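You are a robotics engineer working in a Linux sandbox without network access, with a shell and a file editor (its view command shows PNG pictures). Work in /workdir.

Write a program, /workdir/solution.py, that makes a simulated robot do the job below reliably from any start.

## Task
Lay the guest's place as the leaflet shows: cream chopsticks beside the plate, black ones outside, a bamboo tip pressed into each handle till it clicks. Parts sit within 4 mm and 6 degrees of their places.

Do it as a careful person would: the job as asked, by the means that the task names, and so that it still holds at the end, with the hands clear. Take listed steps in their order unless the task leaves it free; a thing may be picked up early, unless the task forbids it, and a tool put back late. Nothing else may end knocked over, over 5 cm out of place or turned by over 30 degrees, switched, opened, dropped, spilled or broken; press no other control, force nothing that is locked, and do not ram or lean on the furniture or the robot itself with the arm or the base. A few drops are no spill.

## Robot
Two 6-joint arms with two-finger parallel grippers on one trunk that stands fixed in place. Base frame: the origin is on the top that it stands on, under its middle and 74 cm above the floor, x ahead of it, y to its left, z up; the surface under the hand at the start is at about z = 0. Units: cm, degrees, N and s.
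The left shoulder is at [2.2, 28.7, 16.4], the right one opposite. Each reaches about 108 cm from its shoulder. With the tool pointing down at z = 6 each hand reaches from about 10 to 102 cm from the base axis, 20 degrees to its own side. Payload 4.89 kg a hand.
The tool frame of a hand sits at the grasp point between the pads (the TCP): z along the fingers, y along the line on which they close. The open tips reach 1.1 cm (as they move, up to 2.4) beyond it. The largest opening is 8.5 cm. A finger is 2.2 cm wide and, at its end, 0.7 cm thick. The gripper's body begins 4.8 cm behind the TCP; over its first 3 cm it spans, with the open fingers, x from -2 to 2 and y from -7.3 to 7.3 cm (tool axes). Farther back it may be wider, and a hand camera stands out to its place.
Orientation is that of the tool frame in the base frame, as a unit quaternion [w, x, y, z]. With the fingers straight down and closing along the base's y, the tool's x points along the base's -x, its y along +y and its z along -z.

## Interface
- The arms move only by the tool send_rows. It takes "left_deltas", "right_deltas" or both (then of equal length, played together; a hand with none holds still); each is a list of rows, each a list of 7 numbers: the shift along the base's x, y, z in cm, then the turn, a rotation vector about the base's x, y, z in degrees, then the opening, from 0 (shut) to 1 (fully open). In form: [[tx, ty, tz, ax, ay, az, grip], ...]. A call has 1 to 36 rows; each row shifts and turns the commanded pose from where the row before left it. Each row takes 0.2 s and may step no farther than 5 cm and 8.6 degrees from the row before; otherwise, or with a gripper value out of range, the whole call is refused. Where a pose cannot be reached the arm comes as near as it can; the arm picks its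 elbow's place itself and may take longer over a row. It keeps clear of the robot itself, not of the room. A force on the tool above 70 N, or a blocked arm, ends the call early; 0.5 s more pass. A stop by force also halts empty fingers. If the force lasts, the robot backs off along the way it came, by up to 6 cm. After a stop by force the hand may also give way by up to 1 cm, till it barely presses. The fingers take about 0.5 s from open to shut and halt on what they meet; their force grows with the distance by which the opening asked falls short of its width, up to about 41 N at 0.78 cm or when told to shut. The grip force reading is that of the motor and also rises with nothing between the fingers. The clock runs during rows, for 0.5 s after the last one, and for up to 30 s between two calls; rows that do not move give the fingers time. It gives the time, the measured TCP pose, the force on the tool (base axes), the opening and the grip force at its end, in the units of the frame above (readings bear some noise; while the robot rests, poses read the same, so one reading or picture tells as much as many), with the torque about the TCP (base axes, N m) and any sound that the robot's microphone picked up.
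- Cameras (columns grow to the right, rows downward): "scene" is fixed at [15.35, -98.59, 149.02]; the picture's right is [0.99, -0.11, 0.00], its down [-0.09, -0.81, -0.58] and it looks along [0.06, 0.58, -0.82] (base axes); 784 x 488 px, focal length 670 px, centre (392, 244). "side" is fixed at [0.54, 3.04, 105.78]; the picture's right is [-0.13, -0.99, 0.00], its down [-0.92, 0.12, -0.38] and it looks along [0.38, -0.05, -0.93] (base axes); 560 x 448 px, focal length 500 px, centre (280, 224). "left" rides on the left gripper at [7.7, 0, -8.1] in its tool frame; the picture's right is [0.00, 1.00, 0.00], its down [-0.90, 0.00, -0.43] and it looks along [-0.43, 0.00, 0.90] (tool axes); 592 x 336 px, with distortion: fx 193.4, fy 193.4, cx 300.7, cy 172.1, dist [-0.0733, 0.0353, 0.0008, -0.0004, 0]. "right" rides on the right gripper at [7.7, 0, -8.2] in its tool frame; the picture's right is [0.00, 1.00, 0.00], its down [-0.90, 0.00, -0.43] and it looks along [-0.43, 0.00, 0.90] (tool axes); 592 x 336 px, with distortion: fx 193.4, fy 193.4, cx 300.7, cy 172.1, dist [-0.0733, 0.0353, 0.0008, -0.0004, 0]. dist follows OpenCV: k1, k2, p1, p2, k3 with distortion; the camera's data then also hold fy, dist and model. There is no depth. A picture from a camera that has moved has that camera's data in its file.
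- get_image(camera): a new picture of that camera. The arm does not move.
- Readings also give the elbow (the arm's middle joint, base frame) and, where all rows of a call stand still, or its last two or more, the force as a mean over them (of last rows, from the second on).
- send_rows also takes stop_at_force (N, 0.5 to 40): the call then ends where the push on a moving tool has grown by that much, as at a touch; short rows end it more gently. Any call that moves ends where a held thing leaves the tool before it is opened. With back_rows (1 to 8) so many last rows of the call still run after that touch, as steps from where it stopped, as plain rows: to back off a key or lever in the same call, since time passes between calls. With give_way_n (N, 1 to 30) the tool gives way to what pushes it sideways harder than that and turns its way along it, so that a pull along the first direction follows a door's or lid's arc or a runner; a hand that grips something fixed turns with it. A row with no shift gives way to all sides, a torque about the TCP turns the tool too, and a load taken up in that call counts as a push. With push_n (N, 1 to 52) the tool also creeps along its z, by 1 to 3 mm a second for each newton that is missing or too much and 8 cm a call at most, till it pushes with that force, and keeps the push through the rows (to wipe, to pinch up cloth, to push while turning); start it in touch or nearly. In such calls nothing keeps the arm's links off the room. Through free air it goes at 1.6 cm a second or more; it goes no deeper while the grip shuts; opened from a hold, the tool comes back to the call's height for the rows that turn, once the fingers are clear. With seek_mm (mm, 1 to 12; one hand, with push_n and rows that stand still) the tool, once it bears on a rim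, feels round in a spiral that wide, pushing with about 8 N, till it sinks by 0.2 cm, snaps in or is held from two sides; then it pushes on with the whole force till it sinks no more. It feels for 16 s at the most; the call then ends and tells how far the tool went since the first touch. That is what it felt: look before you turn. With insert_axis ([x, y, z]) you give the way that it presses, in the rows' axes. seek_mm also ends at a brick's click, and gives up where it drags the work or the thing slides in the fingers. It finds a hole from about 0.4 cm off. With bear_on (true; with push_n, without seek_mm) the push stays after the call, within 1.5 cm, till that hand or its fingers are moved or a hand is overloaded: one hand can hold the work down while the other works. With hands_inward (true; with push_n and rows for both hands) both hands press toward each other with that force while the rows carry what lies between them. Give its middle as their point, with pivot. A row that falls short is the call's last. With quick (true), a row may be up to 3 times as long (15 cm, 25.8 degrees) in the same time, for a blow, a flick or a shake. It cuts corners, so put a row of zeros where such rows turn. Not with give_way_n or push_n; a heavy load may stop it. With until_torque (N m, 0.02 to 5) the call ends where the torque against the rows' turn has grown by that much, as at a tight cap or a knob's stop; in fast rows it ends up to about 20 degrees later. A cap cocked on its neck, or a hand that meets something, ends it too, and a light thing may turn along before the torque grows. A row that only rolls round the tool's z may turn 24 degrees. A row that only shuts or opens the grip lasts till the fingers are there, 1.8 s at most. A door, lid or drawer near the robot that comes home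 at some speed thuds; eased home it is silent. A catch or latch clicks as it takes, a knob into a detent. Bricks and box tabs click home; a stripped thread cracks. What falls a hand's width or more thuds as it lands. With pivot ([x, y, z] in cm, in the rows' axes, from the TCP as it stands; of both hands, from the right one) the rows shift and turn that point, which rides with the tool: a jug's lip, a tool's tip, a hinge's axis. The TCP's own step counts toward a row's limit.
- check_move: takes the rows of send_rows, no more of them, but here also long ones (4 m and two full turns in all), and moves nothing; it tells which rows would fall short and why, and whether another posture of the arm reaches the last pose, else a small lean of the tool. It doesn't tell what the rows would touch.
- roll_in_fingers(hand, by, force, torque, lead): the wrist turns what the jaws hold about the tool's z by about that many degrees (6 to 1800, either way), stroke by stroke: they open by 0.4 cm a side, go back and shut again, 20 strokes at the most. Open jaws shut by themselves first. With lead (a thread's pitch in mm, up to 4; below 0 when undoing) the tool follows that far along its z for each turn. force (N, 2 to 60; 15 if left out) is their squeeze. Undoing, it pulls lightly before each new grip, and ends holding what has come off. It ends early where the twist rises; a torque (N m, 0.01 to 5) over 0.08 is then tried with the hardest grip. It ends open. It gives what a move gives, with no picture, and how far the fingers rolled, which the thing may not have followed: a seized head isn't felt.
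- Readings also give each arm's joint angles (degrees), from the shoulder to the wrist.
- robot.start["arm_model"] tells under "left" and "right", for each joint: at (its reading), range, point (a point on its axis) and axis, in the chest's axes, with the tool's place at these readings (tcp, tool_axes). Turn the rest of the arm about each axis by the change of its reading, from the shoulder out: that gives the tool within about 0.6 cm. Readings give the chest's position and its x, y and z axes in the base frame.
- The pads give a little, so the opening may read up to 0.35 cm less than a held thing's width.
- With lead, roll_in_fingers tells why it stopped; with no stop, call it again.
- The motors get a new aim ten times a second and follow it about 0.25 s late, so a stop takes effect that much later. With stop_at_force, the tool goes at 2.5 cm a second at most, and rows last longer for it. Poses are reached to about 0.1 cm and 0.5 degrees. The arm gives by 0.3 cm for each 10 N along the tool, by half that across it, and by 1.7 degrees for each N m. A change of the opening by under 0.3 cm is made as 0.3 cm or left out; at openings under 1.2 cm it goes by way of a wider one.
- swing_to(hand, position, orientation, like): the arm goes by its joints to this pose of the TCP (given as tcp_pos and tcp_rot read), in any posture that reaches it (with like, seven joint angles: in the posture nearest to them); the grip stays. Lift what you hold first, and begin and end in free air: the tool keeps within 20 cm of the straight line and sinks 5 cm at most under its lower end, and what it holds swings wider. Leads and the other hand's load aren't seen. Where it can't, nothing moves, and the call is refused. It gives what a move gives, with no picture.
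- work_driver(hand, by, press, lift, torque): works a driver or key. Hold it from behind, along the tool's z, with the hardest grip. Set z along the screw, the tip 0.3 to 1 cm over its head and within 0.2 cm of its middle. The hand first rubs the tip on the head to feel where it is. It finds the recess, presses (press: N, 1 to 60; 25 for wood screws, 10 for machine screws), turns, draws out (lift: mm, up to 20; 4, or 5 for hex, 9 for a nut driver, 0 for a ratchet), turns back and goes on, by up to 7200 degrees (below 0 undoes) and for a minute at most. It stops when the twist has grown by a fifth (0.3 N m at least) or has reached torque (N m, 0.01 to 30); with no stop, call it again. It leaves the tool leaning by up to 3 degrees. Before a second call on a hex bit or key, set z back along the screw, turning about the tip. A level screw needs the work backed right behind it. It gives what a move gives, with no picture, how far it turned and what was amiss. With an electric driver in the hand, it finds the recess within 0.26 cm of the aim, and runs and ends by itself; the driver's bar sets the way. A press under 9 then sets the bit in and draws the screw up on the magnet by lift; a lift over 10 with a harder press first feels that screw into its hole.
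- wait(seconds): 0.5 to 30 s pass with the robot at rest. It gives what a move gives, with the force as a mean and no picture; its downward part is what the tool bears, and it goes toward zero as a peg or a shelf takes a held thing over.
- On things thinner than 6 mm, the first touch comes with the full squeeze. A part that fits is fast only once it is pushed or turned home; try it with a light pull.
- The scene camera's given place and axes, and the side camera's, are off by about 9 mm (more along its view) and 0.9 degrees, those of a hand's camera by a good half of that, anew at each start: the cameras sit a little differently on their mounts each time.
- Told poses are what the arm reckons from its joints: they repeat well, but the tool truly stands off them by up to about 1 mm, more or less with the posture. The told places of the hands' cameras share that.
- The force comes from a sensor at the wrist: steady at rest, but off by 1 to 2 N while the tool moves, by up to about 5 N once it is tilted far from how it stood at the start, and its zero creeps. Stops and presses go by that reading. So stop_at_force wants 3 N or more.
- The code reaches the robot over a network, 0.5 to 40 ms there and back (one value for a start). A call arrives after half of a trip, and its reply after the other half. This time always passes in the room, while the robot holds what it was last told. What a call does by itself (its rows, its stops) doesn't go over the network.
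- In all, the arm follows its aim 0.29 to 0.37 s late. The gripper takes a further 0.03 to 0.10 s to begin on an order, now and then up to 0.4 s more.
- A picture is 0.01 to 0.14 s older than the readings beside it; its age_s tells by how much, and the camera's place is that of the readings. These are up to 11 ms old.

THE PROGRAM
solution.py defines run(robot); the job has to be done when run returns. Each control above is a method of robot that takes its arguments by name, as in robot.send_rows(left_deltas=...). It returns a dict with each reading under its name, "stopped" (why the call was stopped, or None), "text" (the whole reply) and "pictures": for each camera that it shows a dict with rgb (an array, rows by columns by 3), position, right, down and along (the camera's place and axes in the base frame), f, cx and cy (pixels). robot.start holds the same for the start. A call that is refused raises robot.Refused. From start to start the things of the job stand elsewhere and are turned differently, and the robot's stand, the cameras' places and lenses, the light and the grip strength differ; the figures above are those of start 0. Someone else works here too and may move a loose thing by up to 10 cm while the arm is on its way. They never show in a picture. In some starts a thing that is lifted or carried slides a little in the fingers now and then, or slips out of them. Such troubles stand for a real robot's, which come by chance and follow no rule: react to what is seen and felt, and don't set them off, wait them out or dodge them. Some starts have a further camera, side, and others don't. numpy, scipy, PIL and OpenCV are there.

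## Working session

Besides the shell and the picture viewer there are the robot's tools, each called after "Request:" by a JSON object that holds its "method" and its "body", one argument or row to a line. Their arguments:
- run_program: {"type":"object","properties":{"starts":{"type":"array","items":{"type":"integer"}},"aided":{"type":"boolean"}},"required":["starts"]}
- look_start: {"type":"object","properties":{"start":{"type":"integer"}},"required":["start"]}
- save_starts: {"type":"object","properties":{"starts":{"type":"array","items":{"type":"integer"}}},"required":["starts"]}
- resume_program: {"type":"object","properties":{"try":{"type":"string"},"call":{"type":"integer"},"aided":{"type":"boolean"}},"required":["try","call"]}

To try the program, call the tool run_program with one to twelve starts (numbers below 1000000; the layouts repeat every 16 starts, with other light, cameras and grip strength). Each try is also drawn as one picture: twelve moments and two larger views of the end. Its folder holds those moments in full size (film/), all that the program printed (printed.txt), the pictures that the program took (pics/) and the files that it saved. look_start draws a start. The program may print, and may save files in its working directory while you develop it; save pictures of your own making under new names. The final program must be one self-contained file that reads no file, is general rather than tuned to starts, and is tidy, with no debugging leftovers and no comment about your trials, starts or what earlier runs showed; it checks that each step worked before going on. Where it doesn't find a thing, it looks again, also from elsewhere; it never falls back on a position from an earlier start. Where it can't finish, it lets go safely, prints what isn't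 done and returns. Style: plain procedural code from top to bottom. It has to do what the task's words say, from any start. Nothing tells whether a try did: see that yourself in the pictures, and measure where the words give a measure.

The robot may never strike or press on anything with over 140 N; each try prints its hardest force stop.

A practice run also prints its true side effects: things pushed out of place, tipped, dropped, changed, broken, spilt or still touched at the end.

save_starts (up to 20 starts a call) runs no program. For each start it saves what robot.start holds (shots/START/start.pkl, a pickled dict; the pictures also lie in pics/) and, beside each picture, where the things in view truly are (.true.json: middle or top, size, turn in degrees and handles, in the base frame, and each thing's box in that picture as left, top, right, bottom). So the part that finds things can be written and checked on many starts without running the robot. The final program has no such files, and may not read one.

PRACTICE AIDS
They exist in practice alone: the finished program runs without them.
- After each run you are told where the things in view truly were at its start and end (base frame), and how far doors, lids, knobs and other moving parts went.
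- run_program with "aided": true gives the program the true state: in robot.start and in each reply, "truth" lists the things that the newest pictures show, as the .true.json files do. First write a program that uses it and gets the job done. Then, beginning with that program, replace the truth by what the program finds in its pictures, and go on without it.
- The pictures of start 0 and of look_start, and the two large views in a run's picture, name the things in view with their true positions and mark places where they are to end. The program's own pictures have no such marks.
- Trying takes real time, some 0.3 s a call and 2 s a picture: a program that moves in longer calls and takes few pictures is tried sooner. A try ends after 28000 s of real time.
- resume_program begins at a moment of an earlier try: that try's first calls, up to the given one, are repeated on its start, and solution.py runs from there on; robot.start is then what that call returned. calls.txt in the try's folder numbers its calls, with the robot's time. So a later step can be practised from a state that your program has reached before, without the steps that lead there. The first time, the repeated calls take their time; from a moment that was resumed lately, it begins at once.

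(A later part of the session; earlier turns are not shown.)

```bash
cd /workdir/dev; ls -la; cat mk.sh; cat p1_base.py
```

```text
total 220
drwxr-xr-x 2 agent agent  4096 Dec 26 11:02 .
drwxr-xr-x 8 agent agent  4096 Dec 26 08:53 ..
-rw-r--r-- 1 agent agent  3381 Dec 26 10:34 aid.py
-rw-r--r-- 1 agent agent  3376 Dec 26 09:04 ba.py
-rw-r--r-- 1 agent agent  3528 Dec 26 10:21 dbg.py
-rw-r--r-- 1 agent agent  3864 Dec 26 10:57 dv.py
-rw-r--r-- 1 agent agent   903 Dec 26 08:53 e1.py
-rw-r--r-- 1 agent agent   945 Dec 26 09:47 e10.py
-rw-r--r-- 1 agent agent  3795 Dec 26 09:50 e11.py
-rw-r--r-- 1 agent agent  2004 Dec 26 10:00 e12.py
-rw-r--r-- 1 agent agent  1814 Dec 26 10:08 e13.py
-rw-r--r-- 1 agent agent  1573 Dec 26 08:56 e2.py
-rw-r--r-- 1 agent agent  1430 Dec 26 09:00 e3.py
-rw-r--r-- 1 agent agent   878 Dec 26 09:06 e4.py
-rw-r--r-- 1 agent agent  1575 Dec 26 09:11 e5.py
-rw-r--r-- 1 agent agent  2642 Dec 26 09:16 e6.py
-rw-r--r-- 1 agent agent  2300 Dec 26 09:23 e7.py
-rw-r--r-- 1 agent agent  1791 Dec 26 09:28 e8.py
-rw-r--r-- 1 agent agent  1980 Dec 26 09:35 e9.py
-rw-r--r-- 1 agent agent   803 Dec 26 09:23 e_common.py
-rw-r--r-- 1 agent agent  3131 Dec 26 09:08 kin.py
-rw-r--r-- 1 agent agent 38683 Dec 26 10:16 layouts.pkl
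-rw-r--r-- 1 agent agent  2025 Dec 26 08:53 lib0.py
-rwxr-xr-x 1 agent agent   331 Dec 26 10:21 mk.sh
-rw-r--r-- 1 agent agent  9564 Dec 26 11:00 p1_base.py
-rw-r--r-- 1 agent agent  4356 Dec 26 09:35 p2_board.py
-rw-r--r-- 1 agent agent  3292 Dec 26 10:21 p3_things.py
-rw-r--r-- 1 agent agent  8032 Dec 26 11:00 p5_plan.py
-rw-r--r-- 1 agent agent  9414 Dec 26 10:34 p6_steps.py
-rw-r--r-- 1 agent agent  1303 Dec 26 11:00 probe1.py
-rw-r--r-- 1 agent agent   680 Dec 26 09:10 t1.py
-rw-r--r-- 1 agent agent  1557 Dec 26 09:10 t2.py
-rw-r--r-- 1 agent agent  1100 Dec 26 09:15 t3.py
-rw-r--r-- 1 agent agent   642 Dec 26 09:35 t4.py
-rw-r--r-- 1 agent agent   627 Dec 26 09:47 t5.py
-rw-r--r-- 1 agent agent  1069 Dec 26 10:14 t6.py
-rw-r--r-- 1 agent agent  1048 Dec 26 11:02 t7.py
-rw-r--r-- 1 agent agent  1421 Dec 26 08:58 util.py
-rw-r--r-- 1 agent agent   469 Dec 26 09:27 vs.py
-rw-r--r-- 1 agent agent   803 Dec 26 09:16 x_board0.py
#!/bin/bash
cd /workdir/dev
case $1 in
 aid) cat p[0-9]_*.py aid.py dbg.py > ../solution.py;;
 dbg) cat p[0-9]_*.py dbg.py > ../solution.py;;
 final) cat p[0-9]_*.py > ../solution.py;;
esac
python3 -m pyflakes ../solution.py 2>/dev/null; python3 -c "import ast;ast.parse(open('/workdir/solution.py').read())"; wc -l ../solution.py
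"""Lay a guest's place: chopstick rest, handles, bamboo tips, cup and plate, in the leaflet's order.

A hand pose is [x, y, z, yaw, tilt, lean] (cm, degrees). At zero angles the fingers point down, close
along y, and the camera sits behind them, looking towards +x. Tilt turns the hand about the line on
which it closes (its top goes forward), lean turns it sideways.
The place of a thing is [x, y, z, yaw, slope]. Board points are (u, v, height), as the guest sees them.
"""
from types import SimpleNamespace

import cv2
import numpy as np
from scipy import ndimage
from scipy.optimize import least_squares
from scipy.spatial.transform import Rotation

HANDS = ("left", "right")
SIDE = {"left": 1, "right": -1}
UP = np.array([0.0, 0.0, 1.0])
CAMERA = np.array([7.7, 0.0, -8.15])
JAWS = 8.5
FINGER_REACH = 2.43
FINGER_HALF = 1.1

BOARD_TOP = 1.0
BOARD_HALF = (17.0, 14.0)
BORDER_HALF = (16.36, 13.385)
PLATE_SPOT, PLATE_RING = (-7.76, -4.79), 7.3
CUP_SPOT, CUP_RING = (-7.76, 8.18), 3.01
REST_SPOT, FRAME_HALF, FRAME_TOP = (8.2, 5.47), (6.415, 1.337), 0.285
LANES = (3.7, 6.3, 10.1, 12.7)
DASH_V, BUTT_V = -10.77, -10.5


ORIGIN = np.zeros(5)
STICK_SLOPE = 4.1
SEATED = 11.38
HANDLES = ("cream", "black")

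# Half length, half width, half height and the radius of the rounding.
SHAPES = {"rest": (6.2, 1.1, 0.9, 0.0), "cream": (8.25, 0.45, 0.45, 0.0), "black": (8.25, 0.45, 0.45, 0.0),
          "tip": (4.33, 0.3, 0.3, 0.0), "cup": (0.0, 0.0, 2.6, 2.8), "plate": (0.0, 0.0, 1.2, 7.0)}
# The height of a part's middle on its tray, the jaws' opening round it and their width when they hold it.
STORED = {"rest": 1.4, "cream": 2.2, "black": 2.2, "tip": 2.0, "cup": 3.1, "plate": 1.7}
OPENING = {"rest": 3.2, "cream": 1.45, "black": 1.45, "tip": 1.35, "cup": 8.5, "plate": 1.6}
GRIPPED = {"rest": 2.2, "cream": 0.9, "black": 0.9, "tip": 0.55, "cup": 5.5, "plate": 0.5}


class Setback(Exception):
    """Something is not as expected: the hands let go and the table is looked over again."""


# ---------------------------------------------------------------- geometry

def wrap(angle, period=360.0):
    return (angle + period / 2) % period - period / 2


def heading(yaw, slope=0.0):
    yaw, slope = np.radians([yaw, slope])
    return np.array([np.cos(yaw) * np.cos(slope), np.sin(yaw) * np.cos(slope), np.sin(slope)])


def bearing(vector):
    return np.degrees(np.arctan2(vector[1], vector[0]))


def thing_axes(place):
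    """Columns: along the thing, to its left, up."""
    along, left = heading(place[3], place[4]), heading(place[3] + 90)
    return np.column_stack([along, left, np.cross(along, left)])


def to_base(place, points):
    return np.asarray(points, float) @ thing_axes(place).T + place[:3]


def to_thing(place, points):
    return (np.asarray(points, float) - place[:3]) @ thing_axes(place)


def tool_axes(pose):
    return Rotation.from_euler("ZYX", pose[3:], degrees=True).as_matrix() * [-1, 1, -1]


def pose_of(position, axes):
    return np.r_[position, Rotation.from_matrix(axes * [-1, 1, -1]).as_euler("ZYX", degrees=True)]


def carried(pose, start, end):
    """The hand pose that brings a thing, held at that pose, from one place to another."""
    return pose_of(to_base(end, to_thing(start, pose[:3])), thing_axes(end) @ thing_axes(start).T @ tool_axes(pose))


def riding(place, start, end):
    """Where a held thing is once the hand has gone from one pose to another."""
    turn = tool_axes(end) @ tool_axes(start).T
    along = turn @ thing_axes(place)[:, 0]
    return np.r_[end[:3] + turn @ (place[:3] - start[:3]), bearing(along), np.degrees(np.arcsin(along[2]))]


def moved(pose, shift):
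    return np.r_[pose[:3] + shift, pose[3:]]


def backed(pose, distance):
    return moved(pose, -distance * tool_axes(pose)[:, 2])


def displaced(place, along=0.0, left=0.0, up=0.0, yaw=0.0, slope=0.0):
    return np.r_[to_base(place, [along, left, up]), place[3] + yaw, place[4] + slope]


def camera_pose(point, yaw, tilt):
    """The pose that has the hand's camera at the point."""
    pose = np.r_[point, yaw, tilt, 0.0]
    return moved(pose, -tool_axes(pose) @ CAMERA)


# ---------------------------------------------------------------- motion

def reading(job, hand, name):
    return np.array(job.reply[f"{hand}_{name}"], float)


def measured_pose(job, hand):
    w, x, y, z = reading(job, hand, "tcp_rot")
    return unwound(hand, pose_of(reading(job, hand, "tcp_pos"), Rotation.from_quat([x, y, z, w]).as_matrix()))


def shoulder(hand):
    return np.array([6.0, 42.0 * SIDE[hand], 16.4])


def arm_heading(hand, pose):
    """The direction in which the arm stretches from its base for this pose."""
    wrist = backed(pose, 24.2)[:3] - shoulder(hand)
    return bearing(wrist) + SIDE[hand] * np.degrees(np.arcsin(min(1.0, 13.4 / np.hypot(*wrist[:2]))))


def wrist_joints(hand, pose):
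    """The arm's last three joints, from the hand inwards."""
    sideways = heading(arm_heading(hand, pose) + 90)
    link = np.cross(tool_axes(pose)[:, 2], sideways)
    return np.cumsum([backed(pose, 24.2)[:3], -10.0 * link / np.linalg.norm(link), 12.7 * SIDE[hand] * sideways], 0)


def unwound(hand, pose):
    """The same pose, with the yaw that the last joint reaches without passing its stop."""
    middle = arm_heading(hand, pose)
    return np.r_[pose[:3], middle + wrap(pose[3] - middle), pose[4:]]


def rows_through(start, poses, grip, step, turn):
    rows = []
    for pose in poses:
        change = pose - start
        count = max(1, int(np.ceil(max(np.linalg.norm(change[:3]) / step, np.linalg.norm(change[3:]) / turn))))
        for k in range(count):
            before, after = (tool_axes(start + change * j / count) for j in (k, k + 1))
            rows.append([*change[:3] / count, *Rotation.from_matrix(after @ before.T).as_rotvec(degrees=True), grip])
        start = pose
    return [[float(value) for value in row] for row in rows]


def send(job, hand, rows, **options):
    """Plays the rows. True if they were cut short."""
    job.reply = job.robot.send_rows(**{f"{hand}_deltas": rows}, **options)
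    return bool(job.reply["stopped"])


def go(job, hand, *poses, step=4.0, turn=7.0, **options):
    """Moves through the poses in free air."""
    poses = [unwound(hand, pose) for pose in poses]
    rows = rows_through(job.aim[hand], poses, job.grip[hand], step, turn)
    stopped = any(send(job, hand, rows[k:k + 36], **options) for k in range(0, len(rows), 36))
    job.aim[hand] = measured_pose(job, hand)
    miss = job.aim[hand] - poses[-1]
    if stopped or np.linalg.norm(miss[:3]) > 0.7 or np.abs(miss[3:]).max() > 3:
        raise Setback(f"the {hand} hand was held up on its way")
    job.aim[hand] = poses[-1] + miss / 2


def feel(job, hand, shift, force, step=0.1):
    """Shifts the hand slowly, till the push on it has grown by the force. True at such a touch."""
    rows = rows_through(job.aim[hand], [moved(job.aim[hand], shift)], job.grip[hand], max(step, np.linalg.norm(shift) / 35), 1)
    touched = send(job, hand, rows, stop_at_force=force)
    job.aim[hand] = measured_pose(job, hand)
    return touched


def set_jaws(job, hand, width):
    job.grip[hand] = width / JAWS
    send(job, hand, [[0.0] * 6 + [job.grip[hand]]])


def reachable(job, **paths):
    """Whether the arms can follow these paths, one hand after the other, and keep clear of each other."""
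    rows = {hand: rows_through(job.aim[hand], [unwound(hand, pose) for pose in path], job.grip[hand], 100.0, 60.0)
            for hand, path in paths.items()}
    turns = {f"{hand}_deltas": [row if mover == hand else [0.0] * 6 + [job.grip[hand]] for mover in rows for row in rows[mover]]
             for hand in rows}
    try:
        return "every row is in reach" in job.robot.check_move(**turns)["text"]
    except job.robot.Refused:
        return False


# ---------------------------------------------------------------- cameras

def look(job, hand):
    picture = job.robot.get_image(camera=hand)["pictures"][hand]
    axes = Rotation.from_matrix([picture["right"], picture["down"], picture["along"]]).as_matrix()
    told = SimpleNamespace(hand=hand, rgb=picture["rgb"].astype(np.float32), told_at=np.array(picture["position"]),
                           told_axes=axes, focal=np.array([picture["f"], picture.get("fy", picture["f"])]),
                           centre=np.array([picture["cx"], picture["cy"]]), dist=picture.get("dist", np.zeros(5)),
                           jaws=float(reading(job, hand, "width")))
    return mounted(told, job.mount[hand])


def mounted(view, mount):
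    """The view, corrected for how the camera sits on its mount (shift and turn in its own axes)."""
    view.at = view.told_at + mount[:3] @ view.told_axes
    view.axes = Rotation.from_rotvec(mount[3:], degrees=True).as_matrix() @ view.told_axes
    return view


def project(view, points):
    local = (points - view.at) @ view.axes.T
    depth = np.maximum(local[..., 2], 0.1)
    x, y = np.clip(local[..., 0] / depth, -2.2, 2.2), np.clip(local[..., 1] / depth, -2.2, 2.2)
    k1, k2, p1, p2, k3 = view.dist
    r2 = x * x + y * y
    radial = 1 + r2 * (k1 + r2 * (k2 + r2 * k3))
    bent = [x * radial + 2 * p1 * x * y + p2 * (r2 + 2 * x * x), y * radial + p1 * (r2 + 2 * y * y) + 2 * p2 * x * y]
    return np.stack(bent, -1) * view.focal + view.centre


def sample(image, pixels):
    flat = pixels.reshape(len(pixels), -1, 2).astype(np.float32)
    values = cv2.remap(image, flat, None, cv2.INTER_LINEAR, borderMode=cv2.BORDER_REPLICATE)
    return values.reshape(pixels.shape[:-1] + image.shape[2:])
```

```bash
cd /workdir/dev; cat p2_board.py p3_things.py
```

```text
def in_sight(view, points):
    """Which points fall in the part of the picture that the gripper leaves free."""
    column, row = np.moveaxis(project(view, points), -1, 0)
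    local = (points - view.at) @ view.axes.T
    inside = (local[..., 2] > 4) & (np.abs(column - 296) < 288) & (np.abs(row - 168) < 160)
    aside = np.abs(column - view.centre[0])
    gap = 7.6 * view.jaws
    fingers = (row > 192) & (aside > gap) & (aside < gap + 45 + 1.9 * np.maximum(row - 225, 0))
    return inside & ~fingers & (row < 300)


def profiles(view, image, points, tangents, steps):
    """Samples the image across lines. Gives the samples, the lines' pixels and their normals in the picture."""
    pixels = project(view, points)
    along = project(view, points + 0.05 * tangents) - pixels
    along /= np.linalg.norm(along, axis=1, keepdims=True) + 1e-9
    normals = along[:, ::-1] * [-1, 1]
    across = pixels[:, None] + steps[:, None] * normals[:, None]
    return np.mean([sample(image, across + k * along[:, None]) for k in (-1.5, -0.5, 0.5, 1.5)], 0), pixels, normals


def peaks(response, steps, reach):
    """Where each row of the response peaks within the reach, and how high; zero if it only rises to an end."""
    near = np.abs(steps) <= reach + 0.25
    response, steps = response[:, near], steps[near]
    best = response[:, 1:-1].argmax(1) + 1
    before, top, after = (response[np.arange(len(best)), best + k] for k in (-1, 0, 1))
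    between = np.clip(0.5 * (before - after) / np.minimum(before - 2 * top + after, -1e-9), -1, 1)
    return steps[best] + between * (steps[1] - steps[0]), np.where((top >= before) & (top >= after), top, 0.0)


# ---------------------------------------------------------------- the board

def gold_lines(covered):
    """Points on the board's gold lines, with the lines' directions."""
    lines = [([u, DASH_V, 0], [1, 0, 0]) for u in LANES if "handle" not in covered]
    for kind, (u, v), radius in (("plate", PLATE_SPOT, PLATE_RING), ("cup", CUP_SPOT, CUP_RING)):
        if kind not in covered:
            lines += [(heading(angle) * radius + [u, v, 0], heading(angle + 90)) for angle in np.arange(0, 360, 45 / radius)]
    boxes = [((0, 0), BORDER_HALF, 0.0)] + ([] if "rest" in covered else [(REST_SPOT, FRAME_HALF, FRAME_TOP)])
    for (u, v), (a, b), z in boxes:
        for side in (-1, 1):
            lines += [([u + t, v + side * b, z], [1, 0, 0]) for t in np.arange(0.7 - a, a - 0.6, 0.6)]
            lines += [([u + side * a, v + t, z], [0, 1, 0]) for t in np.arange(0.7 - b, b - 0.6, 0.6)]
    return np.array(lines, float).transpose(1, 0, 2)


def trace_lines(view, board, lines, reach):
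    """The line points that show in the view, with the pixels where they do and their normals."""
    steps = np.arange(-reach - 8, reach + 8.01, 0.25)
    points = to_base(board, lines[0])
    gold, pixels, normals = profiles(view, view.rgb[..., 1] - view.rgb[..., 2], points, lines[1] @ thing_axes(board).T, steps)
    offsets, strength = peaks(-ndimage.gaussian_filter1d(gold, 6.0, axis=1, order=2) * 36, steps, reach)
    seen = in_sight(view, points)
    seen &= strength > max(1.5, 0.3 * np.percentile(strength[seen], 75) if seen.any() else 0)
    return lines[0][seen], (pixels + offsets[:, None] * normals)[seen], normals[seen]


def fit_board(views, board, mount, covered=(), calibrate=False, reaches=(6, 3, 1.5)):
    """Fits the board's place, and if asked the camera's mount, to the gold lines. Also gives how many points agree."""
    lines = gold_lines(covered)
    free = [0, 1, 3, 5, 6, 7, 8, 9, 10] if calibrate else [0, 1, 3]
    state = np.r_[board, mount]

    def misfit(change):
        trial = state.copy()
        trial[free] += change
        errors = [np.sum((project(mounted(view, trial[5:]), to_base(trial[:5], points)) - pixels) * normals, 1)
                  for view, (points, pixels, normals) in zip(views, traces)]
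        return np.concatenate(errors + [0.3 * change])

    for reach in reaches:
        traces = [trace_lines(mounted(view, state[5:]), state[:5], lines, reach) for view in views]
        fit = least_squares(misfit, np.zeros(len(free)), loss="cauchy", f_scale=reach / 5, diff_step=None)
        state[free] += fit.x
    for view in views:
        mounted(view, state[5:])
    return state[:5], state[5:], int(np.sum(np.abs(fit.fun[:-len(free)]) < 0.5))


# ---------------------------------------------------------------- the things

def outline(kind):
    """Points on a thing's edges as seen from above, with the edges' directions, about its middle."""
    along, across, edges = [1, 0, 0], [0, 1, 0], []
    if kind in ("plate", "cup"):
        radii, height = ((6.87,), 1.2) if kind == "plate" else ((2.8, 2.46), 2.6)
        edges = [(heading(angle) * radius + height * UP, heading(angle + 90)) for radius in radii for angle in range(0, 360, 8)]
    for side in (-1, 1):
        if kind == "rest":
            edges += [([side * x, y, 0.9], across) for x in (1.11, 2.69, 3.71, 5.29, 5.94) for y in (-0.6, 0.0, 0.6)]
            edges += [([end * x, side * 1.07, z], along) for end in (-1, 1)
                      for x, z in ((0.3, 0.9), (0.8, 0.9), (1.9, 0.1), (3.0, 0.9), (3.4, 0.9), (4.5, 0.1), (5.6, 0.9))]
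        elif kind == "tip":
            edges += [([x, side * np.interp(x, (-3.2, -3.1, 4.3), (0.215, 0.29, 0.16)), 0], along) for x in np.arange(-3.85, 4.0, 0.42)]
            edges += [([side * 4.32, y, 0], across) for y in (-0.02, 0.0, 0.02)]
        elif kind in ("cream", "black"):
            edges += [([x, side * 0.45, 0.45], along) for x in np.arange(-7.8, 8.0, 0.65)]
            edges += [([x, side * y, 0.45], across) for x in (-8.25, 6.85, 8.25) for y in (0.06, 0.18)]
    return np.array(edges, float).transpose(1, 0, 2)


def fit_thing(view, kind, place, slack=(0.4, 0.3, 3.0), free=(0, 1, 3)):
    """Fits a thing's place to its edges, within the slack (along, across, yaw). Also gives the share that agree."""
    points, tangents = outline(kind)
    seen = in_sight(view, to_base(place, points))
    if seen.sum() < 12:
        return place, 0.0
    points, tangents = points[seen], tangents[seen]
    steps = np.arange(-24, 24.01, 0.25)
    colours, pixels, normals = profiles(view, view.rgb, to_base(place, points), tangents @ thing_axes(place).T, steps)
    contrast = np.linalg.norm(ndimage.gaussian_filter1d(colours, 3.0, axis=1, order=1), axis=2) * 4

    def offsets(change):
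        return np.sum((project(view, to_base(displaced(place, *change), points)) - pixels) * normals, 1)

    rates = np.array([offsets(0.01 * np.eye(5)[k]) * 100 for k in (0, 1, 3)])
    trials = np.stack(np.meshgrid(*(np.linspace(-s, s, 2 * int(s / d) + 1) for s, d in zip(slack, (0.05, 0.05, 0.5)))), -1).reshape(-1, 3)
    index = np.clip(np.round((trials @ rates - steps[0]) * 4).astype(int), 0, len(steps) - 1)
    change = np.zeros(5)
    change[[0, 1, 3]] = trials[np.log1p(contrast / 4)[np.arange(len(points)), index].sum(1).argmax()]
    free = list(free)
    for reach in (2.0, 1.25):
        expected, near = offsets(change), np.arange(-reach - 0.25, reach + 0.26, 0.25)
        found, strength = peaks(np.array([np.interp(e + near, steps, row) for e, row in zip(expected, contrast)]), near, reach)
        weight = np.sqrt(np.clip((strength - 1.5) / 6, 0, 1))

        def misfit(step):
            return np.r_[weight * (offsets(change + step @ np.eye(5)[free]) - expected - found), 0.1 * step]

        change[free] += least_squares(misfit, np.zeros(len(free)), loss="cauchy", f_scale=0.4).x
    return displaced(place, *change), float(np.mean((weight > 0) & (np.abs(offsets(change) - expected - found) < 0.8)))
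```

```bash
cd /workdir/dev; cat p5_plan.py p6_steps.py
```

```text
# ---------------------------------------------------------------- keeping clear

def hand_balls(hand, pose, jaws):
    """Balls (x, y, z, radius) that cover the fingers, the gripper, its camera and the wrist."""
    half = jaws / 2
    finger = [(x * (1.1 - r), half + r, FINGER_REACH - back, r) for x in (-1, 0, 1) for back, r in ((0.4, 0.36), (1.45, 0.68), (2.6, 0.68))]
    finger += [(0, half + 1.2, -1.4, 1.1), (0, 0.7 * half + 2.3, -3.6, 1.5), (0, 0.2 * half + 4.5, -6.6, 1.9)]
    balls = np.array([(x, side * y, z, r) for x, y, z, r in finger for side in (-1, 1)]
                     + [(0, 0, -8, 3.4), (0, 0, -13, 4.4), (0, 0, -19, 4.4), (8.2, 0, -9.5, 2.8), (5, 0, -12, 2.8)], float)
    balls[:, :3] = pose[:3] + balls[:, :3] @ tool_axes(pose).T
    return np.vstack([balls, np.c_[wrist_joints(hand, pose), [5.5] * 3]])


def thing_balls(kind, place):
    length, _, height, radius = SHAPES[kind]
    size = min(height, 1.2)
    ring = [heading(angle) * (radius - size) + (size - height) * UP for angle in range(0, 360, 20)]
    points = to_base(place, ring if radius else np.outer(np.linspace(-length, length, 15), [1, 0, 0]))
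    return np.c_[points, np.full(len(points), size)]


def clearance(job, balls, ignored=()):
    """The least distance from the balls to the leaflet, the walls, the camera pole and the parts."""
    boxes = job.fixtures + [(part.place, SHAPES[part.kind]) for part in job.parts
                            if part.place is not None and not any(part is other for other in ignored)]
    gaps = []
    for place, shape in boxes:
        out = np.maximum(np.abs(to_thing(place, balls[:, :3])) - shape[:3], 0)
        gaps.append(np.hypot(np.maximum(np.hypot(out[:, 0], out[:, 1]) - shape[3], 0), out[:, 2]) - balls[:, 3])
    return np.min(gaps, initial=np.inf)


def has_room(job, hand, pose, jaws, ignored):
    """Whether the hand fits there: the fingers by a hair, all the rest by a good margin."""
    balls = hand_balls(hand, pose, jaws)
    balls[:, 3] += np.where(balls[:, 3] > 1, 0.8, 0.1)
    span = np.linalg.norm(wrist_joints(hand, pose)[2] - shoulder(hand))
    return 15 < span < 80 and clearance(job, balls, ignored) > 0


def travel(job, hand, pose):
    """Goes up, across and down to the pose, no higher than it takes to keep the hand and its load clear."""
    start, end, load = job.aim[hand], unwound(hand, pose), job.load[hand]

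    def clear(at):
        balls = hand_balls(hand, at, reading(job, hand, "width"))
        if load:
            balls = np.vstack([balls, thing_balls(load.part.kind, riding(load.part.place, load.pose, at))])
        return np.min(balls[:, 2] - balls[:, 3]) > 3.2 and clearance(job, balls, [load and load.part]) > 1.0

    for height in (6, 8, 10, 13, 17, 22, 30, 40):
        first, last = (np.r_[p[:2], max(p[2], height), p[3:]] for p in (start, end))
        for detour in ([], [np.r_[36.0, (first + last)[1:] / 2]]):
            path = [first, *detour, last]
            between = [a + (b - a) * k for a, b in zip(path, path[1:]) for k in np.linspace(0, 1, 20)]
            if all(map(clear, between)) and reachable(job, **{hand: path + [end]}):
                return go(job, hand, *path, end, **({"step": 2.0, "turn": 5.0} if load else {}))
    raise Setback(f"the {hand} hand has no clear way")


def park(job, hand, high=False):
    pose = np.array([40.0, 10, 55, 0, 0, 0] if high and hand == "left" else
                    [34.0, 35, 35, 0, 0, 0] if hand == "left" else [30.0, -62, 30, 0, 0, 0])
    if np.linalg.norm(job.aim[hand][:3] - pose[:3]) > 1:
        travel(job, hand, pose)


def other(hand):
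    return HANDS[hand == "left"]


# ---------------------------------------------------------------- grasps, as poses about a part's middle

def pinch(along, below, tilt, yaw=0.0, roll=0.0):
    """Grips a long part from above, with the fingers' lowest corner that far below its middle."""
    depth = FINGER_REACH - (below - FINGER_HALF * abs(np.sin(np.radians(tilt)))) / np.cos(np.radians(tilt))
    axes = Rotation.from_euler("x", roll, degrees=True).as_matrix() @ tool_axes([0, 0, 0, yaw, tilt, 0])
    return backed(pose_of([along, 0, 0], axes), depth)


def rim_pinch(direction, side):
    """Grips the plate's rim from that direction, with one finger under it and one inside."""
    point = 6.9 * heading(direction) + 1.1 * UP - 1.4 * heading(direction, 38)
    return backed(np.r_[point, direction + 90 * side, 0, 52 * side], 2.4)


def grasps(kind):
    """The ways to grip a part, the best first."""
    if kind == "rest":
        return [pinch(along, 0.35, tilt, yaw) for along, tilt in ((0, 25), (3.2, 25), (-3.2, 25), (3.2, 33), (-3.2, 33), (0, 8))
                for yaw in (0, 180)]
    if kind in HANDLES:
        return [pinch(along, 0.45, tilt, yaw) for along in (0, 2.5, -2.5) for yaw in (0, 180) for tilt in (8, 22, -8)]
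    if kind == "tip":
        return [pinch(0.35, 1.05, tilt, 0, roll) for tilt in (20, 10) for roll in (0, 18, -18)]
    if kind == "cup":
        return [np.array([0, 0, 1.2, yaw, tilt, 0]) for tilt in (0, 15) for yaw in (0, -45, 45, -90, 90, -135, 135, 180)]
    return [rim_pinch(direction, side) for direction in range(-180, 180, 20) for side in (1, -1)]


def usable(job, hand, grasp, part, place):
    """The hand's poses before and at this grip of the part, if there is room for both."""
    pose = carried(grasp, ORIGIN, place)
    poses = [backed(pose, 4.5), pose]
    return poses if all(has_room(job, hand, p, OPENING[part.kind], [part, part.mate]) for p in poses) else None


def target(job, part, turn=0.0):
    u, v, height, yaw, slope = part.goal
    return np.r_[to_base(job.board, [u, v, height]), job.board[3] + yaw + turn, slope]


def plan_carry(job, part):
    """Picks the hand, the grasp and, for a part that looks the same turned, its turn on the board."""
    turns = {"rest": (0, 180), "cup": range(0, 360, 45), "plate": range(0, 360, 20)}.get(part.kind, (0,))
    for hand in HANDS if SHAPES[part.kind][3] else HANDS[::-1]:
        park(job, other(hand), high=part.place[1] > 25)
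        options = []
        for rank, grasp in enumerate(grasps(part.kind)):
            take = usable(job, hand, grasp, part, part.place)
            for turn in turns if take else ():
                leave = usable(job, hand, grasp, part, target(job, part, turn))
                if leave:
                    swing = abs(unwound(hand, take[1])[3] - unwound(hand, leave[1])[3])
                    stray = sum(np.hypot(*(backed(p[1], 24)[:2] - job.board[:2])) for p in (take, leave))
                    options.append((swing / 60 + (stray / 8 if part.kind == "plate" else rank), grasp, turn, take, leave))
        for _, grasp, turn, take, leave in sorted(options, key=lambda option: option[0])[:40]:
            if reachable(job, **{hand: [moved(take[0], 8 * UP), take[1], moved(take[1], 8 * UP), moved(leave[1], 8 * UP), leave[1]]}):
                return hand, grasp, turn
    raise Setback(f"no hand can take the {part.name}")


def plan_joining(job, tip):
    """Picks the hand that brings the tip, its grasp, and the other hand's hold on the handle."""
    handle = tip.mate
    holds = [pinch(-2.5, 0.45, -8), pinch(-2.5, 0.55, -20), pinch(-2.5, 0.55, 22, 180), pinch(-4.5, 0.55, -25)]
    for hand in HANDS if 35 < wrap(handle.place[3]) < 170 else HANDS[::-1]:
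        park(job, other(hand))
        for grasp in grasps("tip"):
            take = usable(job, hand, grasp, tip, tip.place)
            leave = usable(job, hand, grasp, tip, displaced(handle.place, SEATED))
            if not (take and leave and reachable(job, **{hand: [moved(take[0], 8 * UP), take[1]]})):
                continue
            for hold in holds:
                keep = usable(job, other(hand), hold, handle, handle.place)
                if keep and reachable(job, **{hand: [moved(leave[1], 8 * UP), leave[1]], other(hand): [moved(keep[1], 8 * UP), keep[1]]}):
                    return hand, grasp, hold
    raise Setback(f"the hands cannot bring the {tip.name} to its handle")


# ---------------------------------------------------------------- taking and laying

def sight(job, view, kind, place, held=False):
    """The place of a part that should be about there."""
    place, share = locate(job, view, kind, place, held)
    if share < 0.45:
        raise Setback(f"no {kind} where one was expected")
    return place


def sight_board(job, view):
    board, _, count = fit_board([view], job.board, job.mount[view.hand], job.covered)
    if count < 30 or np.hypot(*(board - job.board)[:2]) > 1.0:
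        raise Setback("the board has moved")
    job.board = board


def error(job, part, place):
    """How far a part at this place is from where it belongs; a turn counts by how far it shifts the ends."""
    goal = target(job, part)
    turn = wrap(place[3] - goal[3], 180 if part.kind == "rest" else 360)
    return max(np.hypot(*(place - goal)[:2]), abs(np.radians(turn)) * SHAPES[part.kind][0] / 2)


def take(job, hand, part, grasp):
    """Looks at the part from close by, grips it and checks the grip."""
    set_jaws(job, hand, OPENING[part.kind])
    travel(job, hand, backed(carried(grasp, ORIGIN, part.place), 4.5))
    part.place = sight(job, look(job, hand), part.kind, part.place)
    pose = carried(grasp, ORIGIN, part.place)
    go(job, hand, backed(pose, 4.0))
    go(job, hand, pose, step=0.3, stop_at_force=6)
    job.load[hand] = SimpleNamespace(part=part, pose=measured_pose(job, hand), home=pose)
    set_jaws(job, hand, 0.0)
    if abs(reading(job, hand, "width") - GRIPPED[part.kind]) > 0.3:
        raise Setback(f"the fingers did not get the {part.name}")


def sight_load(job, hand, view):
    """Sees how the part sits in the fingers now."""
    load, pose = job.load[hand], measured_pose(job, hand)
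    load.part.place = sight(job, view, load.part.kind, riding(load.part.place, load.pose, pose), held=True)
    load.pose = pose


def release(job, hand):
    """Opens the fingers and draws them off the part."""
    load, job.load[hand] = job.load[hand], None
    load.part.place = riding(load.part.place, load.pose, measured_pose(job, hand))
    set_jaws(job, hand, OPENING[load.part.kind])
    go(job, hand, backed(job.aim[hand], 4.5), step=0.7)


def set_down(job, hand, part, turn):
    """Lines the held part up with its place on the board and lowers it till it stands."""
    load = job.load[hand]
    for _ in range(5):
        go(job, hand, moved(carried(load.pose, part.place, target(job, part, turn)), UP), step=1.0)
        view = look(job, hand)
        sight_board(job, view)
        sight_load(job, hand, view)
        pose = carried(load.pose, part.place, target(job, part, turn))
        go(job, hand, moved(pose, 0.8 * UP), step=0.3)
        feel(job, hand, -1.4 * UP, 3.0)
        print("   down", part.name, np.round(job.aim[hand] - unwound(hand, pose), 2))
        if job.aim[hand][2] - pose[2] < (0.22 if part.kind == "rest" else 0.5):
            return release(job, hand)
    raise Setback(f"the {part.name} does not settle in its place")


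def inspect(job, hand, part):
    """Looks down on a part that has been laid and measures it against the board."""
    travel(job, hand, camera_pose(part.place[:3] + 21 * UP - 2 * heading(job.aim[hand][3]), job.aim[hand][3], 15))
    view = look(job, hand)
    sight_board(job, view)
    part.place = sight(job, view, part.kind, part.place)
    print("   laid", part.name, np.round(error(job, part, part.place), 2))
    return error(job, part, part.place)


def lay(job, part):
    for tolerance in (0.16, 0.2, 0.25, 0.3):
        hand, grasp, turn = plan_carry(job, part)
        take(job, hand, part, grasp)
        go(job, hand, moved(job.aim[hand], 2 * UP), step=0.5)
        travel(job, hand, moved(carried(job.load[hand].pose, part.place, target(job, part, turn)), 3 * UP))
        set_down(job, hand, part, turn)
        job.covered.add(part.kind)
        if inspect(job, hand, part) < tolerance:
            return
    raise Setback(f"the {part.name} does not stay in its place")


def look_from_aside(job, hand, handle, hold):
    """A view of the handle's mouth from the side, which shows how high the tip sits in the other hand."""
    near = np.sign(to_thing(handle.place, shoulder(hand))[1])
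    for along, left in ((5, 12 * near), (0, 12 * near), (5, -12 * near), (0, 8 * near), (0, -8 * near)):
        pose = backed(carried(hold, ORIGIN, displaced(handle.place, along, left)), 4.5)
        if has_room(job, hand, pose, OPENING[handle.kind], []) and reachable(job, **{hand: [moved(pose, 8 * UP), pose]}):
            set_jaws(job, hand, OPENING[handle.kind])
            travel(job, hand, pose)
            return look(job, hand)
    raise Setback(f"the {hand} hand cannot get a view of the tip")


def press_home(job, hand, tip):
    """Presses the tip along the handle. True if it clicked."""
    load, axis = job.load[hand], thing_axes(tip.mate.place)[:, 0]
    go(job, hand, *(carried(load.pose, tip.place, displaced(tip.mate.place, SEATED + gap)) for gap in (3.0, 1.6)), step=0.5, turn=2.0)
    start = job.aim[hand]
    for _ in range(2):
        feel(job, hand, -2.6 * axis, 14)
        depth = (start - job.aim[hand])[:3] @ axis
        print("   push", np.round(depth, 2), reading(job, hand, "ft_force"))
        if "snap" in job.reply["text"] or "click" in job.reply["text"]:
            feel(job, hand, 0.05 * (reading(job, hand, "ft_force") @ axis) * axis, 40, step=0.3)
            return True
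        if depth < 1.4:
            break
    feel(job, hand, (depth + 1.8) * axis, 40, step=0.3)
    return False


def join(job, tip):
    """One hand holds the handle in its place while the other presses the tip into it."""
    handle = tip.mate
    hand, grasp, hold = plan_joining(job, tip)
    take(job, hand, tip, grasp)
    go(job, hand, moved(job.aim[hand], 2 * UP), step=0.5)
    waiting = carried(job.load[hand].pose, tip.place, displaced(handle.place, SEATED + 3.4))
    travel(job, hand, moved(waiting, 2 * UP))
    go(job, hand, waiting, step=1.0)
    for _ in range(4):
        aside = look_from_aside(job, other(hand), handle, hold)
        take(job, other(hand), handle, hold)
        view = look(job, hand)
        sight_board(job, view)
        sight_load(job, hand, view)
        handle.place = sight(job, view, handle.kind, handle.place)
        tip.clicked = press_home(job, hand, tip)
        if tip.clicked:
            release(job, hand)
        release(job, other(hand))
        if tip.clicked:
            break
    else:
        raise Setback(f"the {tip.name} does not click home")
    park(job, other(hand))
    offset = inspect(job, hand, handle)
    tip.place = None
    if offset > 0.22:
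        lay(job, handle)
    tip.place = displaced(handle.place, SEATED)


def let_go(job):
    """Puts down what the hands hold, where it came from, and lifts them."""
    for hand in HANDS:
        load = job.load[hand]
        if load and abs(reading(job, hand, "width") - GRIPPED[load.part.kind]) < 0.3:
            if np.hypot(*(job.aim[hand] - load.home)[:2]) > 1.0:
                travel(job, hand, moved(load.home, 2.5 * UP))
            if job.aim[hand][2] > load.home[2] + 0.2:
                feel(job, hand, (load.home[2] - 0.3 - job.aim[hand][2]) * UP, 3.0)
        if load:
            release(job, hand)
        go(job, hand, moved(job.aim[hand], max(0.0, 18 - job.aim[hand][2]) * UP), step=2.0)


# ---------------------------------------------------------------- the job

def new_part(name, kind, goal, mate=None):
    return SimpleNamespace(name=name, kind=kind, goal=goal, mate=mate, place=None, clicked=False, done=False)


def list_parts():
    """The parts in the leaflet's order, each with its place on the board."""
    handles = [new_part(f"{kind} handle {k + 1}", kind, (u, BUTT_V + 8.3, 1.04, 90, STICK_SLOPE))
               for k, (kind, u) in enumerate(zip(("cream", "cream", "black", "black"), LANES))]
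    tips = [new_part(f"tip {k + 1}", "tip", (u, BUTT_V + 8.3 + SEATED, 1.85, 90, STICK_SLOPE), handles[k])
            for k, u in enumerate(LANES)]
    for tip in tips:
        tip.mate.mate = tip
    return [new_part("chopstick rest", "rest", (*REST_SPOT, 0.9, 0, 0)), *handles, *tips,
            new_part("cup", "cup", (*CUP_SPOT, 2.6, 0, 0)), new_part("plate", "plate", (*PLATE_SPOT, 1.2, 0, 0))]


def run(robot):
    job = SimpleNamespace(robot=robot, reply=robot.start, parts=list_parts(), fixtures=[], board=None, covered=set(),
                          aim={}, grip=dict.fromkeys(HANDS, 1.0), load=dict.fromkeys(HANDS), mount={hand: np.zeros(6) for hand in HANDS})
    for hand in HANDS:
        job.aim[hand] = measured_pose(job, hand)
        raised = np.r_[job.aim[hand][:2], max(job.aim[hand][2], 35.0), job.aim[hand][3:]]
        go(job, hand, raised, np.r_[38.0, raised[1:]])
    for _ in range(8):
        try:
            let_go(job)
            survey(job)
            if all(part.done for part in job.parts):
                break
            for part in job.parts:
                if not part.done:
                    (join if part.kind == "tip" else lay)(job, part)
                    part.done = True
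        except Setback as setback:
            print(f"Setback: {setback}.")
    let_go(job)
    for hand in HANDS:
        park(job, hand)
    undone = [part.name for part in job.parts if not part.done]
    print("Not done: " + ", ".join(undone) + "." if undone else "The place is laid.")
```

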